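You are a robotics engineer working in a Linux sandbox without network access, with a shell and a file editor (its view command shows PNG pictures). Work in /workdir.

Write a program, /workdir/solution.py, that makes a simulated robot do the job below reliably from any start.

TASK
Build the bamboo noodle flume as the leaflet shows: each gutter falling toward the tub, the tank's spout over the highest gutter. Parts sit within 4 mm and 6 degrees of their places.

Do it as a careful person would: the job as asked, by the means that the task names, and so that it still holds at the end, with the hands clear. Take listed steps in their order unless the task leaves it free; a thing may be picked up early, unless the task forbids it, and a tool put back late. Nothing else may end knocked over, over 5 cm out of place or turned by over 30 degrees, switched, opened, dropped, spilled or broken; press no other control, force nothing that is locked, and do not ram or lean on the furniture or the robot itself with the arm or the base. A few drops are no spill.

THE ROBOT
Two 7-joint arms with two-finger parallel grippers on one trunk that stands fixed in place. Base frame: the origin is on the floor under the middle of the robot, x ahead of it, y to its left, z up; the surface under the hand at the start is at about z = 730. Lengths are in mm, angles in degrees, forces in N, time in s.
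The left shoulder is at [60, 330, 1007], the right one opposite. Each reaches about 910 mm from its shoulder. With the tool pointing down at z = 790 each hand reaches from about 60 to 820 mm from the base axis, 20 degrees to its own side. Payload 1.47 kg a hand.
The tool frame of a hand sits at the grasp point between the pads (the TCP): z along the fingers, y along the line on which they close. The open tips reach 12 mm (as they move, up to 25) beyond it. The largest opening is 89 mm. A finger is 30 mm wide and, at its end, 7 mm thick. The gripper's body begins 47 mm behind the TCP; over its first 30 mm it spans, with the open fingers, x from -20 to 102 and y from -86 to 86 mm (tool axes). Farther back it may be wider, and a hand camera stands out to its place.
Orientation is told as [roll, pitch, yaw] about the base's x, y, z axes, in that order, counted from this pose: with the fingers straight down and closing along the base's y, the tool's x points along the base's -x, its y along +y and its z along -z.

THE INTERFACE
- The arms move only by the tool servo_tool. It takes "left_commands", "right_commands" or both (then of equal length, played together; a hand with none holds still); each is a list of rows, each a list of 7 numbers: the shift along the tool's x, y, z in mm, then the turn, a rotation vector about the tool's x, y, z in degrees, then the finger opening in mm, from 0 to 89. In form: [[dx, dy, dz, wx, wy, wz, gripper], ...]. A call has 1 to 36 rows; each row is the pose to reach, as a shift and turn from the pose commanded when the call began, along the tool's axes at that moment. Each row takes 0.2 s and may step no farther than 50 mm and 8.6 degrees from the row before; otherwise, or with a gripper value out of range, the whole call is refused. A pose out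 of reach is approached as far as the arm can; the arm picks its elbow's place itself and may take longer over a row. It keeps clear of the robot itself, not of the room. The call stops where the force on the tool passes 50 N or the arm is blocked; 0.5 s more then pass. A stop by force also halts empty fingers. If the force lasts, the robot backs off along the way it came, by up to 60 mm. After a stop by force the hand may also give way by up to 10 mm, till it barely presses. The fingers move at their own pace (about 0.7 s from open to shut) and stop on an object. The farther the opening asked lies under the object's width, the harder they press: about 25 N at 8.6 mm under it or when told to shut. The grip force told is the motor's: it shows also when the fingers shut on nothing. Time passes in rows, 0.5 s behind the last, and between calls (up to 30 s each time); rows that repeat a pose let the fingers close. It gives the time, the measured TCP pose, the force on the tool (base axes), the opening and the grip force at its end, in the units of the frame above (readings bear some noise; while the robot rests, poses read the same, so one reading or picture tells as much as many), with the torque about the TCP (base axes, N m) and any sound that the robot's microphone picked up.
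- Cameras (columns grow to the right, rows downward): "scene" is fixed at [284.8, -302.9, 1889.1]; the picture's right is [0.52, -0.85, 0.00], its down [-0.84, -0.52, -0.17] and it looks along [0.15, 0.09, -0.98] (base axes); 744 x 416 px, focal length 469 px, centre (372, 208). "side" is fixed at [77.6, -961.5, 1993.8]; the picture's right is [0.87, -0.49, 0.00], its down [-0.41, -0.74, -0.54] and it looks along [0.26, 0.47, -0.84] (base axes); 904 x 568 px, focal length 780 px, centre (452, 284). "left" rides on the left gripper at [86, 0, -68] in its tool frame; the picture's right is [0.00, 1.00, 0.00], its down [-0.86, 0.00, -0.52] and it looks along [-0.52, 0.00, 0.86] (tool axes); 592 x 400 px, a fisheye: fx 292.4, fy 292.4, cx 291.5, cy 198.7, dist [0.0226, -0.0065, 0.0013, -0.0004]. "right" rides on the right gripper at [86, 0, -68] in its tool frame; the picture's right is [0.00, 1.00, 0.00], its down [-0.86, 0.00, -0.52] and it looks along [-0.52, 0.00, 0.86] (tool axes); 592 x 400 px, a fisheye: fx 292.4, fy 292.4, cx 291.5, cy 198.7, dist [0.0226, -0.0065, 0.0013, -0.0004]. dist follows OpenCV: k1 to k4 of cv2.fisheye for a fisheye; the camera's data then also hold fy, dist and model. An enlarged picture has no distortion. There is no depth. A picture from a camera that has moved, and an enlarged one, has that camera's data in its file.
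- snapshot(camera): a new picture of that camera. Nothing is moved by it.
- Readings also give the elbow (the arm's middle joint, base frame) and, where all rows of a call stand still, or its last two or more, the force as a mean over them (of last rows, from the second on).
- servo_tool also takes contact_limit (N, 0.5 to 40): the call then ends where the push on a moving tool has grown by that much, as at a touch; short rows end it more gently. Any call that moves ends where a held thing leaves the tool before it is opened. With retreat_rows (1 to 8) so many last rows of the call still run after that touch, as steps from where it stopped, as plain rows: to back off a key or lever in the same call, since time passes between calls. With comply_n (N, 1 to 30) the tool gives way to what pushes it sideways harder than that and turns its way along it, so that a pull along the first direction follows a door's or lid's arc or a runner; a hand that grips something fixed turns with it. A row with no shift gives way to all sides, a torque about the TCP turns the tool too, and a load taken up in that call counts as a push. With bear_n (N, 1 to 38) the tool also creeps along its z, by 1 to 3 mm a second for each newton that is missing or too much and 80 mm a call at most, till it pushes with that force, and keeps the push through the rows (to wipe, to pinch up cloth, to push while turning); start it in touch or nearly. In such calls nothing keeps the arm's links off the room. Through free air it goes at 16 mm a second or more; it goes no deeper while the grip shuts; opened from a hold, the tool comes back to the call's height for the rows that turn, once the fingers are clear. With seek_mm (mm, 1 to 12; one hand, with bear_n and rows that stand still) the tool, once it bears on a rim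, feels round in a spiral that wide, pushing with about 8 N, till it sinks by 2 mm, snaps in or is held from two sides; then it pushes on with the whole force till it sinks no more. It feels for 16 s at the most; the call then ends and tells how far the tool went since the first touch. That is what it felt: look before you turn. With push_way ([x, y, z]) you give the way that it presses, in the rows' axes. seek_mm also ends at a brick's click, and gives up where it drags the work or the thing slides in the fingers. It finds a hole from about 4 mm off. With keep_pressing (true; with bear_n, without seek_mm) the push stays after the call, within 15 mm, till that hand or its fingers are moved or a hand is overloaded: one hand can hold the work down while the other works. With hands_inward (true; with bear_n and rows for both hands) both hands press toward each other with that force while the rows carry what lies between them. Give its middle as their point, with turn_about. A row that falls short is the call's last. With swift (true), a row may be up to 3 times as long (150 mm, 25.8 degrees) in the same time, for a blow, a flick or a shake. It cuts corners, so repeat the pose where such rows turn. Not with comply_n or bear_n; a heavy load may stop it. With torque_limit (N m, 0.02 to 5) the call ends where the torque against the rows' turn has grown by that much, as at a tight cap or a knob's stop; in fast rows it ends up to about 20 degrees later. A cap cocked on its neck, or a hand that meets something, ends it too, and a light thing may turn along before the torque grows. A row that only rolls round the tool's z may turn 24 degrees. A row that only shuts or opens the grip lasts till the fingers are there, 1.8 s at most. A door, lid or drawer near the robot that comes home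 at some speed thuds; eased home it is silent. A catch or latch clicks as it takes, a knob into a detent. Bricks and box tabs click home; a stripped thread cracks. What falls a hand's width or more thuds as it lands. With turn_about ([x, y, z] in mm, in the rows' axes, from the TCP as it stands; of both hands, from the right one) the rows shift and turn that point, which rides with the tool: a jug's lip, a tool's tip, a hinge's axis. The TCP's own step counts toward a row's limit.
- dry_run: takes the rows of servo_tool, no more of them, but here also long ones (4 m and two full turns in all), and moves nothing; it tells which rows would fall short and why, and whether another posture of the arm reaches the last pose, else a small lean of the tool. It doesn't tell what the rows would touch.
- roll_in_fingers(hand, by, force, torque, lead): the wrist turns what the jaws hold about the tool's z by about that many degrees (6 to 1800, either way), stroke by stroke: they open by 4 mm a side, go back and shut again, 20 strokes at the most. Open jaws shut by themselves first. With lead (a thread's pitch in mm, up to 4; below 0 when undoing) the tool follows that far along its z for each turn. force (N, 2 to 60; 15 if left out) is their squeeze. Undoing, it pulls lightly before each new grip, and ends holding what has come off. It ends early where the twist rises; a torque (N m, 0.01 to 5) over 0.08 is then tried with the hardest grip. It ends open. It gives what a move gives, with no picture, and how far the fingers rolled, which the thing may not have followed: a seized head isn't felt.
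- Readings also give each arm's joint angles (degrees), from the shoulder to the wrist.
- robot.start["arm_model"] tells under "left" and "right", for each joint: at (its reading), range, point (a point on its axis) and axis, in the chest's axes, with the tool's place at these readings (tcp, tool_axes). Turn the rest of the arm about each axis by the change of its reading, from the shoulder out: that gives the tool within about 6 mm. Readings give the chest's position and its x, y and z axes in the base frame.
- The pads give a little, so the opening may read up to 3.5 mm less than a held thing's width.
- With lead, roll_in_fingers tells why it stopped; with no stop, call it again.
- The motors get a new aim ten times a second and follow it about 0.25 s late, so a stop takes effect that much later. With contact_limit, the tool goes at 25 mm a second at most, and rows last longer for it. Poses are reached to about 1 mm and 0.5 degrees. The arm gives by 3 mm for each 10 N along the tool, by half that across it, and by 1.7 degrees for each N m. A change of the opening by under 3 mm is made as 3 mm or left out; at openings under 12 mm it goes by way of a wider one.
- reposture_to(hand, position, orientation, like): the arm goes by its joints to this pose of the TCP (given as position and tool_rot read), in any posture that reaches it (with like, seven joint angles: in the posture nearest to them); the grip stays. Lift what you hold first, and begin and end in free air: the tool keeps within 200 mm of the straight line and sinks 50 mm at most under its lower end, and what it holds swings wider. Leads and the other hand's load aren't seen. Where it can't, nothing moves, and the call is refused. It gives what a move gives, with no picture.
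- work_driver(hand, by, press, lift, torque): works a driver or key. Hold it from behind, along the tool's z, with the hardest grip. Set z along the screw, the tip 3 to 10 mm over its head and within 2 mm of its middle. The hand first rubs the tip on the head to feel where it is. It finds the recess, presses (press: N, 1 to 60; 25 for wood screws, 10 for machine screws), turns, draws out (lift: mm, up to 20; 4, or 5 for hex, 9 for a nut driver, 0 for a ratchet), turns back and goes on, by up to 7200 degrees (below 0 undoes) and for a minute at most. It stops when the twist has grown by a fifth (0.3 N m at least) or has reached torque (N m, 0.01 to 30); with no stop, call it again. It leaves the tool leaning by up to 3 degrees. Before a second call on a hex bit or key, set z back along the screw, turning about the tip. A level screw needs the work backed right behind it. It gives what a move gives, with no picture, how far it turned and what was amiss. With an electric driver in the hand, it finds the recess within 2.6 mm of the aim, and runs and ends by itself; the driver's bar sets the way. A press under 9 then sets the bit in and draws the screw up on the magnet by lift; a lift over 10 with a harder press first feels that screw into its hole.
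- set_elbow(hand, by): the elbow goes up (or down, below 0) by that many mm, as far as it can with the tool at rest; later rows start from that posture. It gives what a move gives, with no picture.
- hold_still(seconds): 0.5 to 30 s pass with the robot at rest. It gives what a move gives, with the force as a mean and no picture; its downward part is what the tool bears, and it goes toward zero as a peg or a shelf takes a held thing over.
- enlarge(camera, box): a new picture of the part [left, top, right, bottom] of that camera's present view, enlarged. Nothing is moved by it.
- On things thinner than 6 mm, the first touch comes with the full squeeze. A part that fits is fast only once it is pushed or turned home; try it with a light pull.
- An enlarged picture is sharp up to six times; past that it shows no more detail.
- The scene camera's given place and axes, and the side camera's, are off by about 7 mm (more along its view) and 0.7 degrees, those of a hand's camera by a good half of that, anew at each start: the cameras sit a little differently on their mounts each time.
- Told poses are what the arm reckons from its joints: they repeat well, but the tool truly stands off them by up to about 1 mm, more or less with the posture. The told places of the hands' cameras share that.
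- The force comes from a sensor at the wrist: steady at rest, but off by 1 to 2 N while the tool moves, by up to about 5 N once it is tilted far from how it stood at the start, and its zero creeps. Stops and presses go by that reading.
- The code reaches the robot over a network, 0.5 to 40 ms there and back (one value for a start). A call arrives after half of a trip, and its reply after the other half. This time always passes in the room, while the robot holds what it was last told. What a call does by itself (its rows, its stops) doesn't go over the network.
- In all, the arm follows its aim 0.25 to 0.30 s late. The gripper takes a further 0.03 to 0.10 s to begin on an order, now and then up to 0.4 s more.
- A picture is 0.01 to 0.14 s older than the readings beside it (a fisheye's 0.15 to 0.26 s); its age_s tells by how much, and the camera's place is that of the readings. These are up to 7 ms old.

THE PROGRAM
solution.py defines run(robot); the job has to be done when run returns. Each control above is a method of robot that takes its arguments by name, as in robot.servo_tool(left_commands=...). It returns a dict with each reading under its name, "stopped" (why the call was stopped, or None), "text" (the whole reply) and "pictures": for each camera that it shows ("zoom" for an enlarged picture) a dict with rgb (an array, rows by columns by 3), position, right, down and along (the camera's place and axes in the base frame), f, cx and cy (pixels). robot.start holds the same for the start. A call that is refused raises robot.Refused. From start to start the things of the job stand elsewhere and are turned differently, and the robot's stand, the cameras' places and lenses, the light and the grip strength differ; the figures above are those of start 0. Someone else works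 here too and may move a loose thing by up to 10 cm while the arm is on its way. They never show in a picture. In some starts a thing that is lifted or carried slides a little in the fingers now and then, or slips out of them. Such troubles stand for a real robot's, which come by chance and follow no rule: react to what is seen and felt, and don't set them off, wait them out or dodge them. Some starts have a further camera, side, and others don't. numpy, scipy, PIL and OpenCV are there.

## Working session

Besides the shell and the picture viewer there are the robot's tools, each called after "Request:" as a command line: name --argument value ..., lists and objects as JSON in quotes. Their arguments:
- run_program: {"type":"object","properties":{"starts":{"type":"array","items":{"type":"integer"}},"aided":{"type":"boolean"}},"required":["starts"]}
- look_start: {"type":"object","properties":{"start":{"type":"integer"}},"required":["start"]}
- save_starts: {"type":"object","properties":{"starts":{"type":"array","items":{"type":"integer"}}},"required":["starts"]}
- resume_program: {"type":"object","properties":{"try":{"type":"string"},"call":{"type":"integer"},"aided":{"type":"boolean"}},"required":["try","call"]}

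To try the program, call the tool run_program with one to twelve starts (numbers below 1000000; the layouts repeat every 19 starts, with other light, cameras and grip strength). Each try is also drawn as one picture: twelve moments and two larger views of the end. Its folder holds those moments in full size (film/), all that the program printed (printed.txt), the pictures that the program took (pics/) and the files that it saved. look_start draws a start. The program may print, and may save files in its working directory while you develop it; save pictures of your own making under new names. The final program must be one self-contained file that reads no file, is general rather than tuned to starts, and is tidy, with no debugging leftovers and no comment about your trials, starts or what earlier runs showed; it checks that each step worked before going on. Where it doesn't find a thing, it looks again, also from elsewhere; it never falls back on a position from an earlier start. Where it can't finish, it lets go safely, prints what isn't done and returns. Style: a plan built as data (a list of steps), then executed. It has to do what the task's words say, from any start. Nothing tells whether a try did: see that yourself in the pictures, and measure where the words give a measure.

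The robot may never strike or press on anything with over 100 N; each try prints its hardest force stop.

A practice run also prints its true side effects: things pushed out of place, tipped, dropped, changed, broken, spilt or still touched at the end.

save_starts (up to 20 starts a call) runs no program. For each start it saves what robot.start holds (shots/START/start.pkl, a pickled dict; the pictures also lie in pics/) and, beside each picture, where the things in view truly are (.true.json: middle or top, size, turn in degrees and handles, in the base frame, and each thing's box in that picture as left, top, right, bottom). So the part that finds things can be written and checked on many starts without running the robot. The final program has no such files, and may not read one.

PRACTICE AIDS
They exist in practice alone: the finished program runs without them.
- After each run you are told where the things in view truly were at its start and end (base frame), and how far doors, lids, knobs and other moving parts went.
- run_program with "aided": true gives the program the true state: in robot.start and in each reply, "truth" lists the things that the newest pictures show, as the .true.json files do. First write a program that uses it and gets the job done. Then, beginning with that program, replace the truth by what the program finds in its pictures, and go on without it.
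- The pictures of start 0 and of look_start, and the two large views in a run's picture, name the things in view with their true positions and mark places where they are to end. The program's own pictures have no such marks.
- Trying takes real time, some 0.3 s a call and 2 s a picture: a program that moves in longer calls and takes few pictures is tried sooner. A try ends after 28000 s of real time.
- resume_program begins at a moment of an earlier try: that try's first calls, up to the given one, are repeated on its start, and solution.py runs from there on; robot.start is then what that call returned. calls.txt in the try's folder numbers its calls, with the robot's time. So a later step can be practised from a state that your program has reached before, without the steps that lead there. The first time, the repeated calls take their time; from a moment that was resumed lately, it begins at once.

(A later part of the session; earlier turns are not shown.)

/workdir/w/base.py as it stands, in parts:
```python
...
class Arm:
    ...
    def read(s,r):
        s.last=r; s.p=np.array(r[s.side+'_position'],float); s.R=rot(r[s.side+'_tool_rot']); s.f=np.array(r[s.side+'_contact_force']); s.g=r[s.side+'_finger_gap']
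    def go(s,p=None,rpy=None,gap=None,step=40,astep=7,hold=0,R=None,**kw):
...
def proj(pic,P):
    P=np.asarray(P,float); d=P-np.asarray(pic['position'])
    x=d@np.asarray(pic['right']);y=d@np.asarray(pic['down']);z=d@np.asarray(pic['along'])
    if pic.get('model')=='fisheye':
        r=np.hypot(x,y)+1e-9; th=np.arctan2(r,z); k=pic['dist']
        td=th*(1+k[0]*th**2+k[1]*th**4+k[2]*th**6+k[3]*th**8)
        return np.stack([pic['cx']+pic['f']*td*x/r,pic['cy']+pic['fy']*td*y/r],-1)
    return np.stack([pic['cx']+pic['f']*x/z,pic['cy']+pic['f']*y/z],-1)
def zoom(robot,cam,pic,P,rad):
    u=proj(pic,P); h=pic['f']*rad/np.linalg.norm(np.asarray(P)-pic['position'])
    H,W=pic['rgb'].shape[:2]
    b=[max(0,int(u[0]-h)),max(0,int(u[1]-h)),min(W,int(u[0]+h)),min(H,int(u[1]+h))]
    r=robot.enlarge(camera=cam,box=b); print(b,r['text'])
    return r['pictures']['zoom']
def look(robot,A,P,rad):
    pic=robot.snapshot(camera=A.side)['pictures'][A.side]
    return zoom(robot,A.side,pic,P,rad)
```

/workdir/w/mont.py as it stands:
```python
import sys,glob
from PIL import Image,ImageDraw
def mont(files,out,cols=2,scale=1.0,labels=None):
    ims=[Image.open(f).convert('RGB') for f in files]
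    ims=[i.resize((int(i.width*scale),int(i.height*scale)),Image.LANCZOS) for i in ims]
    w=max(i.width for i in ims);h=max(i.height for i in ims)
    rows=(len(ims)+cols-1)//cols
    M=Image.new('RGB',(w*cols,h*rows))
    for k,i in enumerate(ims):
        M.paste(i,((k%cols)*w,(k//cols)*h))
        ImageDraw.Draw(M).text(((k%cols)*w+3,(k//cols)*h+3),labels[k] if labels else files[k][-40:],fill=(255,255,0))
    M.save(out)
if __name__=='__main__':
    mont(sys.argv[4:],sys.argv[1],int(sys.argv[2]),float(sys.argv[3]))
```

View /workdir/w/m1.png

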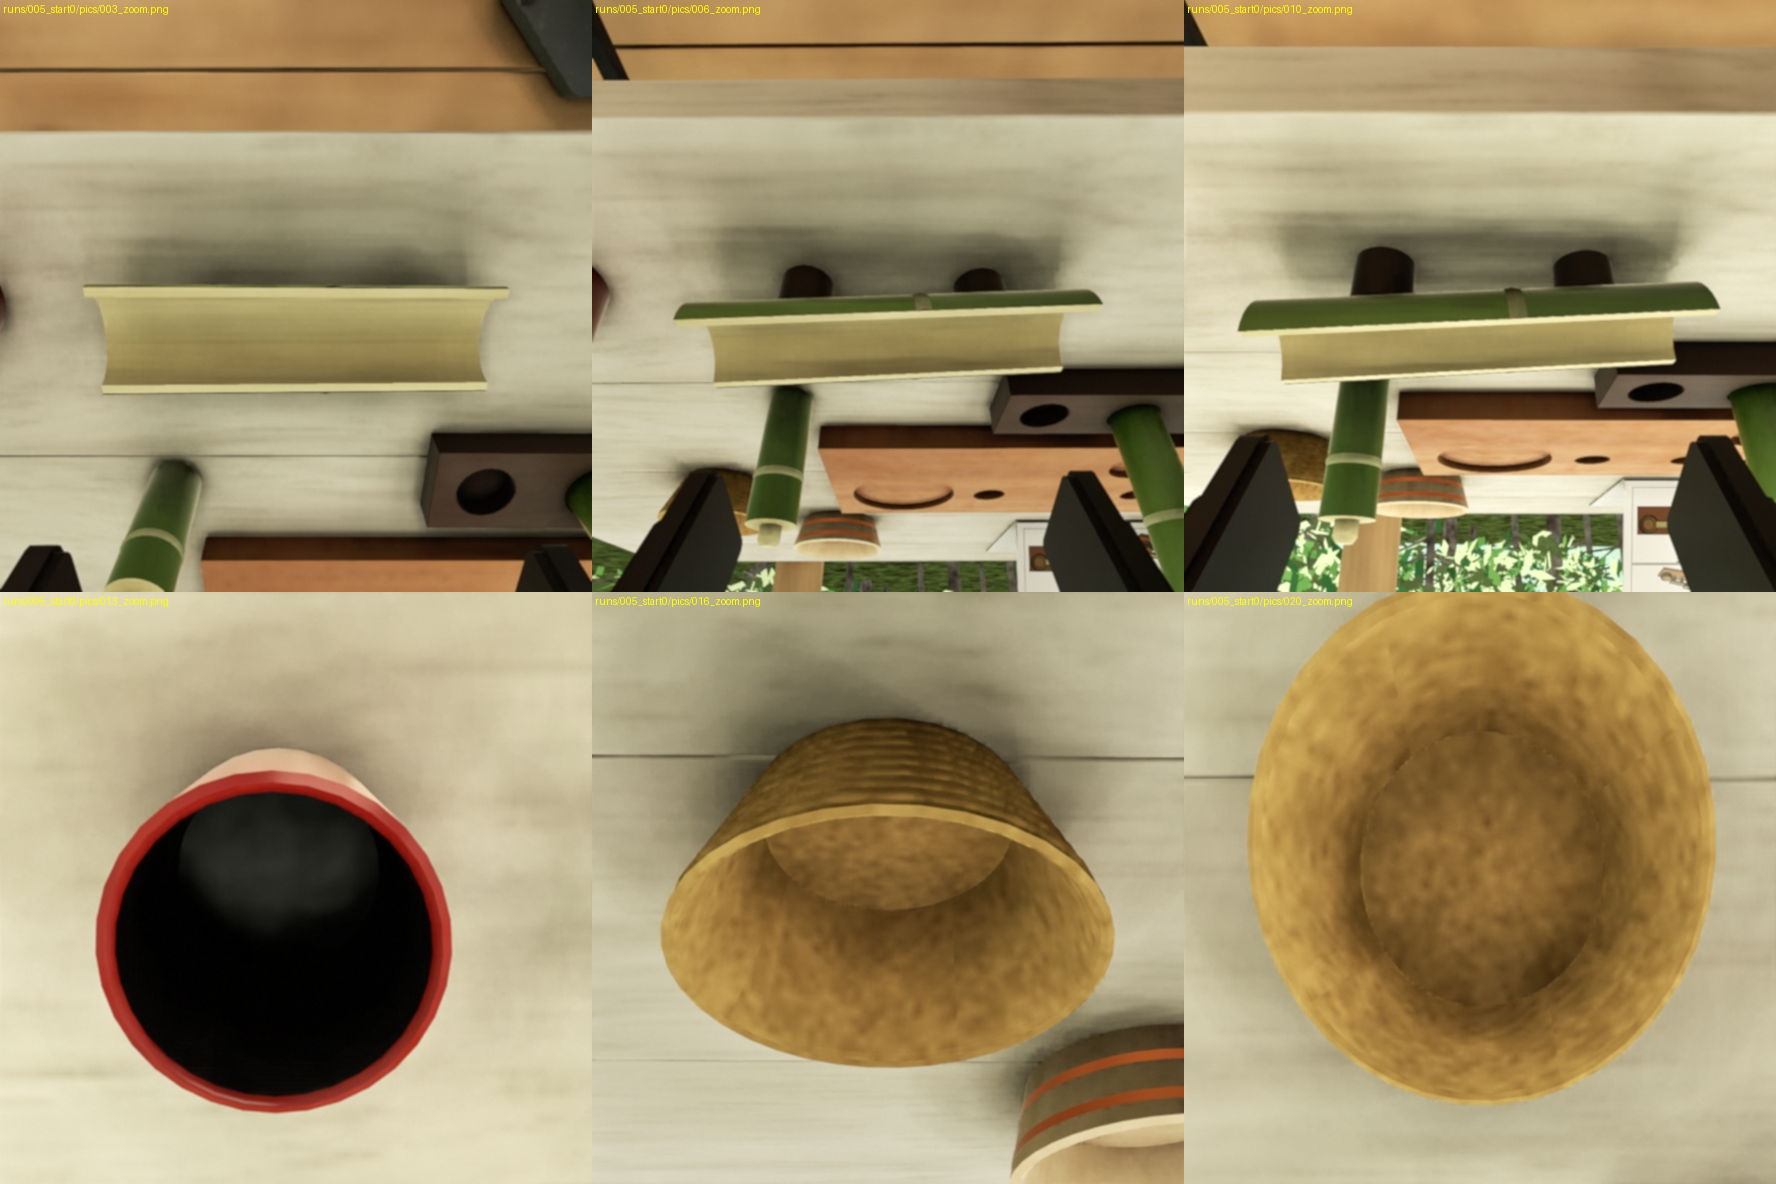

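View /workdir/w/m2.png

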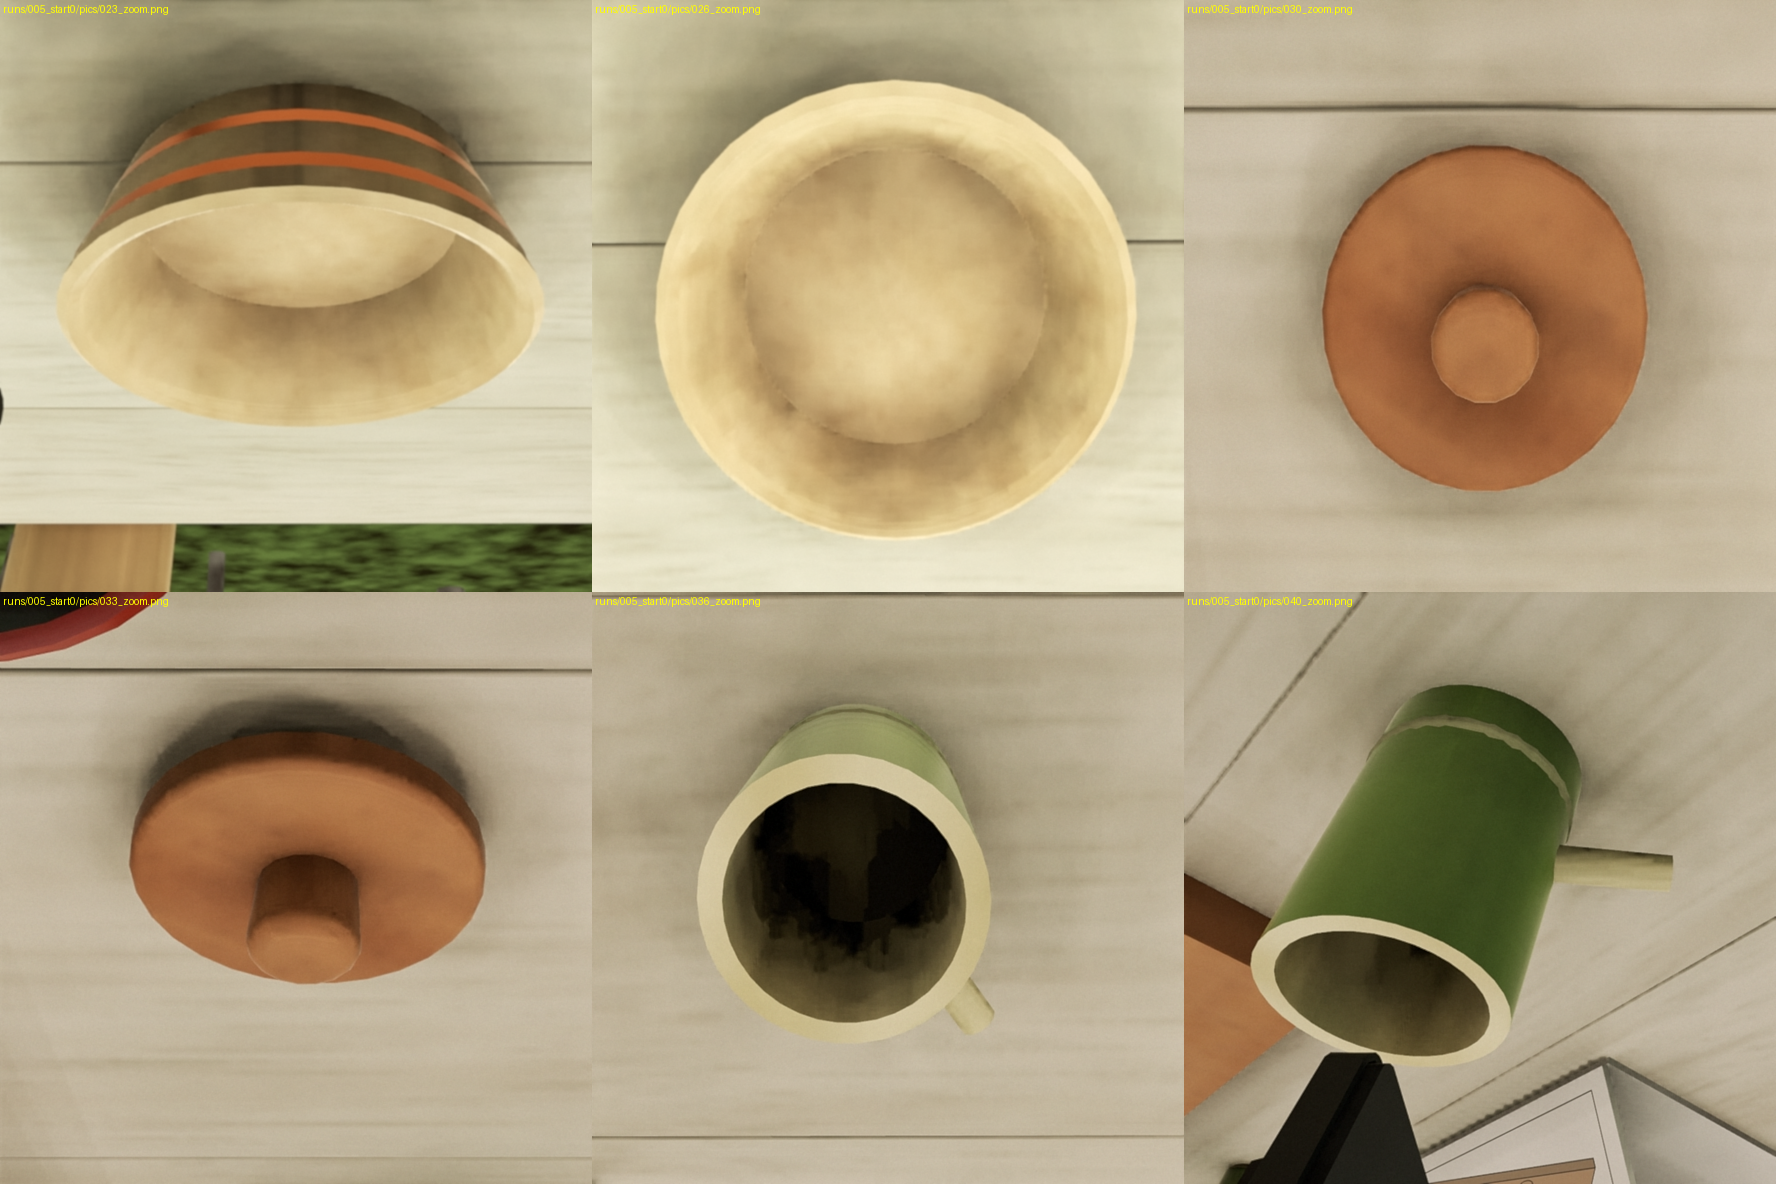

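```bash
cd /workdir; cp w/base.py solution.py; cat >> solution.py <<'E'
def brief(r,side):
    t=r['text'].split('\n')
    o='left' if side=='right' else 'right'
    print('   |',' ; '.join(l for l in t if not l.startswith((o+'_','chest','clock',side+'_contact',side+'_ft',side+'_finger',side+'_grip'))))
def run(robot):
    R=Arm(robot,'right');L=Arm(robot,'left')
    r=robot.dry_run(left_commands=[[0,0,0,0,0,90,89],[-500,0,0,0,0,0,89]]);print(r)
    r=L.go([450,200,1020],[0,0,-70]);brief(r,'left');print(r.keys())
    t=time.time()
    r=robot.reposture_to(hand='left',position=[450,200,1020],orientation=[0,0,180]);brief(r,'left');print(time.time()-t,r['clock'])
    L.read(r);L.cp=L.p;L.cR=L.R
    r=L.go([450,200,1020],[0,0,90]);brief(r,'left')
    r=L.go([500,100,1020],[0,0,90]);brief(r,'left')
    r=robot.reposture_to(hand='right',position=[500,-250,1000],orientation=[0,0,180]);brief(r,'right');print(r['clock'])
    R.read(r);R.cp=R.p;R.cR=R.R
    r=R.go([500,-250,1020],[0,0,90]);brief(r,'right')
    r=R.go([500,-200,1060],[0,-50,90]);brief(r,'right')
    for yaw in (90,180):
      for g in (89,60,40,28,5):
        r=L.go([500,100,1000],[0,0,yaw],gap=g,hold=4)
        look(robot,R,[500,100,1070],125)
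    r=L.go([500,100,1000],[0,0,180],gap=89,hold=4)
    robot.snapshot(camera='side')
E
```

```text
(no output)
```

Request:
run_program --starts '[0]'

```text
start 0: the program ran to its end; ended at 44 s after 40 calls; force stops 0; side effects: none; picture: runs/006_start0/film.png
truly, at the start (base frame, mm): flume board middle [537.0, -250.0, 740.0], turned -90.0 degrees; tank post middle [411.0, -68.0, 817.0], turned -90.0 degrees; long post middle [410.0, -348.0, 801.0], turned -90.0 degrees; long post middle [411.0, -180.0, 801.0], turned -90.0 degrees; medium post middle [416.0, -567.0, 778.0], turned 160.0 degrees; medium post middle [675.0, -156.0, 778.0], turned -139.0 degrees; short post middle [411.0, -124.0, 769.0], turned -90.0 degrees; short post middle [410.0, -292.0, 769.0], turned -90.0 degrees; bamboo gutter middle [327.0, -41.0, 752.0], turned -85.0 degrees; bamboo gutter middle [306.0, -246.0, 752.0], turned -94.0 degrees; bamboo gutter middle [321.0, -500.0, 752.0], turned 89.0 degrees; bamboo tank middle [612.0, 177.0, 770.0], turned 35.0 degrees; tank lid middle [433.0, 150.0, 743.0], turned -123.0 degrees; noodle tub middle [717.0, -570.0, 749.0], turned -180.0 degrees; straining basket middle [572.0, -668.0, 752.0], turned 74.0 degrees; dipping cup middle [322.0, 128.0, 758.0], turned -92.0 degrees
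truly, at the end (base frame, mm): flume board middle [537.0, -250.0, 740.0], turned -90.0 degrees; tank post middle [411.0, -68.0, 817.0], turned -90.0 degrees; long post middle [410.0, -348.0, 801.0], turned -90.0 degrees; long post middle [411.0, -180.0, 801.0], turned -90.0 degrees; medium post middle [416.0, -567.0, 778.0], turned 160.0 degrees; medium post middle [675.0, -156.0, 778.0], turned -139.0 degrees; short post middle [411.0, -124.0, 769.0], turned -90.0 degrees; short post middle [410.0, -292.0, 769.0], turned -90.0 degrees; bamboo gutter middle [327.0, -41.0, 752.0], turned -85.0 degrees; bamboo gutter middle [306.0, -246.0, 752.0], turned -94.0 degrees; bamboo gutter middle [321.0, -500.0, 752.0], turned 89.0 degrees; bamboo tank middle [612.0, 177.0, 770.0], turned 35.0 degrees; tank lid middle [433.0, 150.0, 743.0], turned -123.0 degrees; noodle tub middle [717.0, -570.0, 749.0], turned -180.0 degrees; straining basket middle [572.0, -668.0, 752.0], turned 74.0 degrees; dipping cup middle [322.0, 128.0, 758.0], turned -92.0 degrees
bow: [80.0, -326.0, 1304.0] ; right joints allow a turn about the tool's z of: [70.0, -270.0]
right go [ 500. -200. 1060.] -> [ 499.3 -200.8 1060.1] [-0.4, -50.2, 89.9] f [ 0.1 -0.5 -0.2] gap 89.0 0.1 None t 20.6 1.64 []
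   | right_position: [499.3, -200.8, 1060.1] ; right_tool_rot: [-0.4, -50.2, 89.9] ; right_joint angles: [6.0, -5.8, -11.9, 119.0, 50.1, 78.6, 68.6] ; right_elbow: [83.0, -338.0, 1303.9] ; right joints allow a turn about the tool's z of: [100.0, -240.0]
left go [ 500.  100. 1000.] -> [ 500.5   99.9 1000. ] [-0.1, 0.1, 90.1] f [-0.1 -0.1  0. ] gap 89.0 0.2 None t 22.9 2.2 []
[203, 176, 382, 355] 2.91 times; it has an f, cx and cy of its own
left go [ 500.  100. 1000.] -> [ 500.6   99.8 1000. ] [-0.1, 0.1, 90.1] f [ 0.  -0.1  0. ] gap 60.2 0.1 None t 24.9 1.47 []
[203, 176, 382, 355] 2.91 times; it has an f, cx and cy of its own
left go [ 500.  100. 1000.] -> [ 500.6   99.8 1000. ] [-0.1, 0.1, 90.1] f [ 0.  -0.1  0. ] gap 40.0 0.1 None t 26.7 1.14 []
[203, 176, 382, 355] 2.91 times; it has an f, cx and cy of its own
left go [ 500.  100. 1000.] -> [ 500.6   99.8 1000. ] [-0.1, 0.1, 90.1] f [ 0.  -0.2  0.1] gap 28.2 0.1 None t 28.5 1.27 []
[203, 176, 382, 355] 2.91 times; it has an f, cx and cy of its own
left go [ 500.  100. 1000.] -> [ 500.6   99.8 1000. ] [-0.1, 0.1, 90.1] f [-0.1 -0.1 -0.1] gap 6.1 0.0 None t 30.3 1.13 []
[203, 176, 382, 355] 2.91 times; it has an f, cx and cy of its own
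left go [ 500.  100. 1000.] -> [ 500.8  100.3 1000. ] [0.1, 0.4, -179.7] f [0.1 0.  0.1] gap 88.3 0.1 None t 34.3 2.39 []
[203, 176, 382, 355] 2.91 times; it has an f, cx and cy of its own
left go [ 500.  100. 1000.] -> [ 500.8  100.3 1000. ] [0.1, 0.4, -179.7] f [ 0.1 -0.1  0.2] gap 59.5 0.1 None t 36.3 1.27 []
[203, 176, 382, 355] 2.91 times; it has an f, cx and cy of its own
left go [ 500.  100. 1000.] -> [ 500.8  100.3 1000. ] [0.1, 0.4, -179.7] f [0.1 0.  0.2] gap 39.7 0.0 None t 38.2 1.13 []
[203, 176, 382, 355] 2.91 times; it has an f, cx and cy of its own
left go [ 500.  100. 1000.] -> [ 500.8  100.3 1000. ] [0.1, 0.4, -179.7] f [ 0.  -0.1  0.3] gap 27.5 0.1 None t 40.0 1.16 []
[203, 176, 382, 355] 2.91 times; it has an f, cx and cy of its own
left go [ 500.  100. 1000.] -> [ 500.8  100.3 1000. ] [0.1, 0.4, -179.7] f [0.1 0.1 0.1] gap 5.1 0.0 None t 41.8 1.35 []
[203, 176, 382, 355] 2.91 times; it has an f, cx and cy of its own
left go [ 500.  100. 1000.] -> [ 500.8  100.3 1000. ] [0.1, 0.4, -179.7] f [0.  0.2 0.2] gap 88.3 0.0 None t 44.0 1.62 []
```

```bash
cd /workdir; head -14 runs/006_start0/printed.txt | cut -c1-900; python3 w/mont.py w/m1.png 3 0.9 $(ls runs/006_start0/pics/*zoom.png | sed -n '1p;3p;4p;6p;8p;10p')
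```

```text
{'stopped': None, 'text': 'left hand would fall short: row 1, 2 (row 1: joint 7 at its end (1 is at the shoulder); short by 2.0 mm and 8.0 degrees; no clear posture reaches the last pose from here)', 'left hand would fall short': 'row 1, 2 (row 1: joint 7 at its end (1 is at the shoulder); short by 2.0 mm and 8.0 degrees; no clear posture reaches the last pose from here)', 'pictures': {}}
left go [ 450.  200. 1020.] -> [ 449.9  199.9 1020.3] [0.2, -0.1, -70.2] f [0.2 0.  0. ] gap 89.0 0.1 None t 3.8 2.54 []
   | left_position: [449.9, 199.9, 1020.3] ; left_tool_rot: [0.2, -0.1, -70.2] ; left_joint angles: [133.1, -87.2, -51.0, 114.2, -69.0, 123.6, -175.5] ; left_elbow: [289.1, 514.9, 1053.8] ; left joints allow a turn about the tool's z of: [0.0, -360.0]
dict_keys(['stopped', 'text', 'clock', 'left_position', 'left_tool_rot', 'left_contact_force', 'left_ft_torque', 'left_finger_gap', 'left_grip_force', 'left_joint angles', 'left_elbow', 'right_position', 'right_tool_rot', 'right_contact_force', 'right_ft_torque', 'right_finger_gap', 'right_grip_force', 'right_joint angles', 'right_elbow', "left joints allow a turn about the tool's z of", 'chest position', 'chest axes', 'pictures'])
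   | left_position: [449.9, 199.9, 1020.3] ; left_tool_rot: [-0.1, -0.2, 179.9] ; left_joint angles: [20.1, -12.7, -1.5, 121.5, -0.4, 71.5, 18.7] ; left_elbow: [48.1, 335.9, 1303.9]
3.5382282733917236 8.3
left go [ 450.  200. 1020.] -> [ 449.9  200.6 1020.3] [-0.1, 0.1, 90.2] f [ 0.  -0.1  0. ] gap 89.0 0.0 None t 11.4 2.59 []
   | left_position: [449.9, 200.6, 1020.3] ; left_tool_rot: [-0.1, 0.1, 90.2] ; left_joint angles: [28.0, -13.2, -8.8, 121.9, -2.0, 71.1, -69.7] ; left_elbow: [49.0, 345.0, 1304.0] ; left joints allow a turn about the tool's z of: [110.0, -250.0]
left go [ 500.  100. 1020.] -> [ 499.5  100.1 1020.7] [0.0, 0.0, 90.2] f [ 0.5 -0.1  0.1] gap 89.0 0.1 None t 12.5 0.97 []
   | left_position: [499.5, 100.1, 1020.7] ; left_tool_rot: [0.0, 0.0, 90.2] ; left_joint angles: [31.5, 3.5, -4.0, 104.0, 0.3, 72.6, -62.4] ; left_elbow: [122.0, 297.1, 1296.0] ; left joints allow a turn about the tool's z of: [110.0, -230.0]
   | right_position: [500.5, -249.7, 1000.0] ; right_tool_rot: [0.3, -0.2, -179.8] ; right_joint angles: [14.1, -5.1, -3.5, 117.1, -0.6, 68.2, 10.6] ; right_elbow: [86.0, -326.9, 1304.0]
15.3
right go [ 500. -250. 1020.] -> [ 499.3 -251.  1020.2] [-0.2, -0.2, 89.6] f [ 0.1 -0.2 -0.1] gap 89.0 0.1 None t 18.5 2.69 []
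   | right_position: [499.3, -251.0, 1020.2] ; right_tool_rot: [-0.2, -0.2, 89.6] ; right_joint angles: [9.3, -6.2, 0.8, 115.0, 0.3, 71.0, 100.4] ; right_elbow: [80.0, -326.0, 1304.0] ; right joints allow a turn about the tool's z of: [70.0, -270.0]
```

View /workdir/w/m1.png

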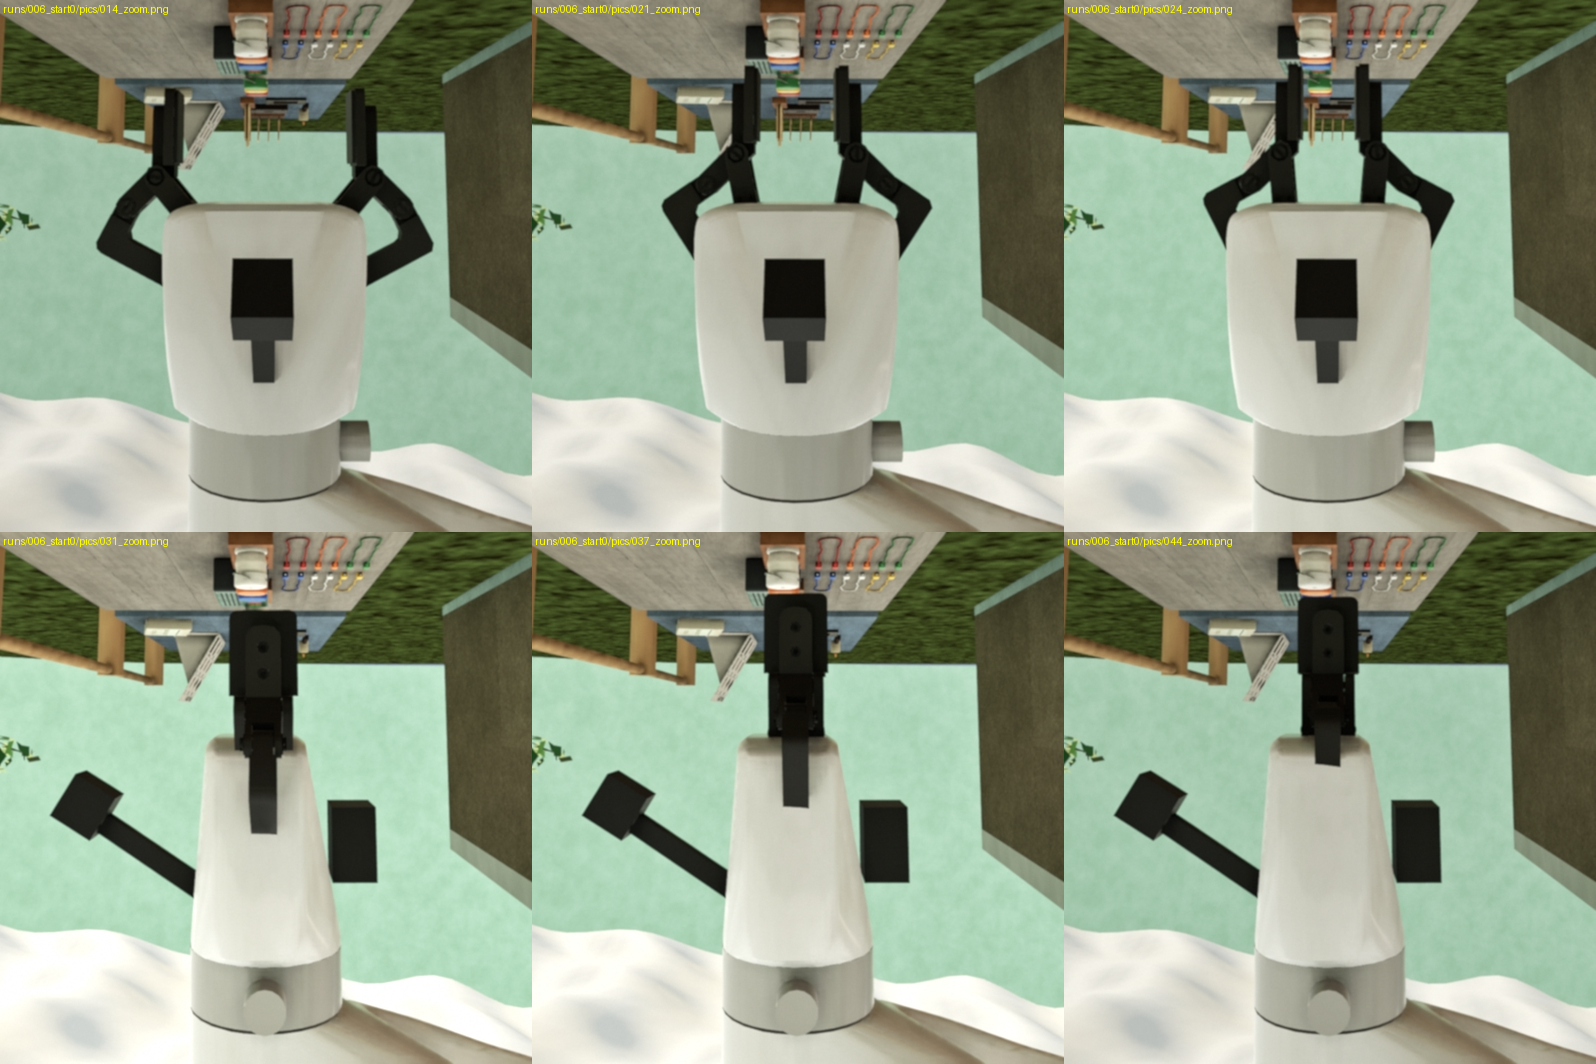

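```bash
cd /workdir; cat > w/util.py <<'E'
import json,numpy as np,cv2,sys
sys.path.insert(0,'/workdir/w')
from base import proj,rot
from PIL import Image
def load(path):
    path=path.replace('.png','')
    p=json.load(open(path+'.json'))
    for k in ('position','right','down','along'): p[k]=np.array(p[k],float)
    p['rgb']=np.array(Image.open(path+'.png').convert('RGB'))
    return p
def warp(pic,O,U,V,ur,vr,res):
    us=np.arange(ur[0],ur[1],res);vs=np.arange(vr[0],vr[1],res)
    P=np.asarray(O,float)+us[None,:,None]*np.asarray(U,float)+vs[:,None,None]*np.asarray(V,float)
    m=proj(pic,P).astype(np.float32)-0.5
    return cv2.remap(pic['rgb'],m[...,0],m[...,1],cv2.INTER_CUBIC)
def grid(im,ur,vr,res,step=10):
    im=im.copy()
    for u in range(int(np.ceil(ur[0]/step))*step,int(ur[1]),step):
        x=int((u-ur[0])/res); c=(255,0,0) if u%50==0 else (0,90,255)
        im[::3,x]=c; cv2.putText(im,str(u),(x+1,10+(u//step%2)*10),0,0.33,(255,0,255))
    for v in range(int(np.ceil(vr[0]/step))*step,int(vr[1]),step):
        y=int((v-vr[0])/res); c=(255,0,0) if v%50==0 else (0,90,255)
        im[y,::3]=c; cv2.putText(im,str(v),(0,y),0,0.33,(255,0,255))
    return im
E
python3 - <<'E'
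import sys;sys.path.insert(0,'w')
from util import *
import glob
fs=sorted(glob.glob('runs/006_start0/pics/*zoom.png'))
ims=[]
for i in (0,1,3,4,5,9):
    p=load(fs[i]); ur=(-110,110);vr=(-170,35)
    im=warp(p,[500.6,100,1000],[-1,0,0] ,[0,0,-1],ur,vr,0.4)
    ims.append(grid(im,ur,vr,0.4))
Image.fromarray(np.vstack([np.hstack(ims[:3]),np.hstack(ims[3:])])).save('w/m1.png')
E
```

```text
(no output)
```

View /workdir/w/m1.png

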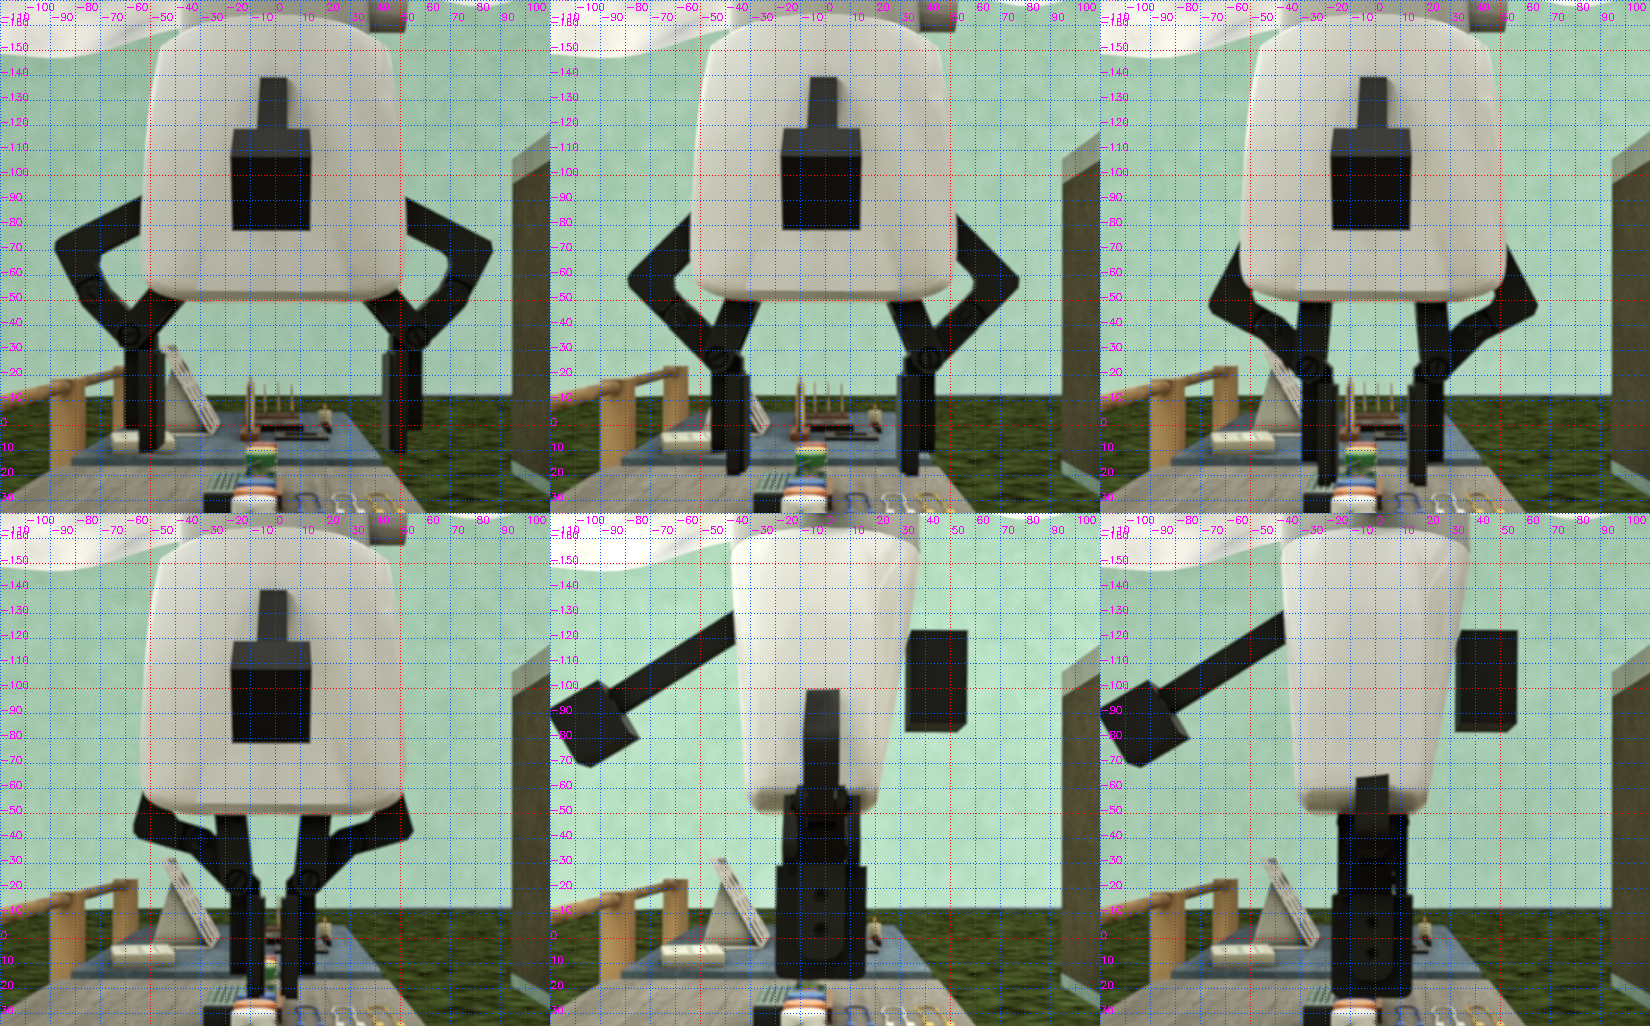

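```bash
cd /workdir; df -h . | tail -1; free -g | head -2; python3 -c "
import cv2,scipy,numpy;print(cv2.__version__,scipy.__version__,numpy.__version__)"; pip list 2>/dev/null | head -30
cat > w/mo.py <<'E'
import numpy as np, time, json
from scipy.spatial.transform import Rotation as Rot
def Rz(a): return Rot.from_euler('z',a,degrees=True).as_matrix()
def toolR(h,lean=0,roll=0): return Rot.from_euler('xyz',[roll,-lean,h],degrees=True).as_matrix()@np.diag([1.,-1,-1])
R0=np.diag([-1.,1.,-1.])
class Arm:
    def __init__(s,robot,side):
        s.r=robot; s.side=side; s.gap=89; s.read(robot.start); s.sync(); s.gap=s.g
    def sync(s): s.cp=s.p.copy(); s.cR=s.R.copy()
    def read(s,r):
        s.last=r; s.p=np.array(r[s.side+'_position'],float); s.R=Rot.from_euler('xyz',r[s.side+'_tool_rot'],degrees=True).as_matrix()@R0; s.f=np.array(r[s.side+'_contact_force']); s.g=r[s.side+'_finger_gap']
    def log(s,what,r):
        extra=[l for l in r['text'].split('\n') if not l.startswith(('left_','right_','chest','clock','left joints','right joints'))]
        print(s.side[0],what,'->',s.p,r[s.side+'_tool_rot'],'f',s.f,'gap',s.g,r[s.side+'_grip_force'],'t',r['clock'],extra)
    def repose(s,p,R):
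        rpy=Rot.from_matrix(R@R0.T).as_euler('xyz',degrees=True)
        az=np.degrees(np.arctan2(p[1]-(330 if s.side=='left' else -330),p[0]-60))*(-1 if s.side=='left' else 1)
        r=s.r.reposture_to(hand=s.side,position=list(map(float,p)),orientation=list(map(float,rpy)),like=[az,-10,0,110,0,70,0])
        s.read(r); s.cp=np.array(p,float); s.cR=R; s.log('repose',r); print(r[s.side+'_joint angles'])
    def go(s,p=None,R=None,gap=None,step=45,astep=8,hold=0,**kw):
        p=s.cp if p is None else np.array(p,float)
        R=s.cR if R is None else R
        if gap is not None: s.gap=gap
        d=s.cR.T@(p-s.cp); w=Rot.from_matrix(s.cR.T@R).as_rotvec(degrees=True)
        n=max(1,int(np.ceil(max(np.linalg.norm(d)/step,np.linalg.norm(w)/astep))))
        rows=[[*map(float,d*k/n),*map(float,w*k/n),s.gap] for k in range(1,n+1)]
        rows+=[rows[-1]]*hold
        r=s.r.servo_tool(**{s.side+'_commands':rows},**kw)
        s.read(r)
        if r['stopped'] or np.linalg.norm(s.p-p)>5: s.sync()
        else: s.cp=p; s.cR=R
        s.log(f'go {np.round(p,1)}',r)
        return r
    def snap(s): return s.r.snapshot(camera=s.side)
E
cp w/mo.py solution.py; cat >> solution.py <<'E'
def run(robot):
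    R=Arm(robot,'right');L=Arm(robot,'left')
    b=[t for t in robot.start['truth'] if t['name']=='flume board'][0]['centre']
    truth={}
    def snap(A):
        r=A.snap()
        for t in r['truth']: truth[(t['name'],tuple(t['centre']))]=t
    for A in (L,R): A.go([A.p[0],A.p[1],1080])
    L.repose([330,450,1080],toolR(0,20))
    R.repose([330,-450,1080],toolR(0,20))
    for p in ([330,-200],[330,-450],[330,-700],[600,-700],[600,-450],[600,-200]):
        R.go([*p,1050],toolR(0,30),hold=2); snap(R)
    x,y=b[0],b[1]-80
    for p,h,l in (([x-50,y,960],0,30),([x-20,y+60,960],80,0),([x-20,y,960],0,0),([x-20,y-60,960],-80,0)):
        R.go(p,toolR(h,l),hold=3); snap(R)
    robot.enlarge(camera='right',box=[196,60,396,260])
    R.go([300,-600,1080],toolR(0,20))
    for p in ([330,300],[330,50],[600,50],[600,300]):
        L.go([*p,1050],toolR(0,30),hold=2); snap(L)
    x,y=b[0]-30,b[1]+260
    for p,h,l in (([x-50,y,960],0,30),([x-20,y+60,960],80,0),([x-20,y,960],0,0),([x-20,y-60,960],-80,0)):
        L.go(p,toolR(h,l),hold=3); snap(L)
    robot.enlarge(camera='left',box=[196,60,396,260])
    json.dump(list(truth.values()),open('truth.json','w'))
E
```

```text
/dev/vda        252G  1.6G   80G   2% /
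               total        used        free      shared  buff/cache   available
Mem:               3           0           3           0           0           3
4.12.0 1.16.1 2.3.5
```

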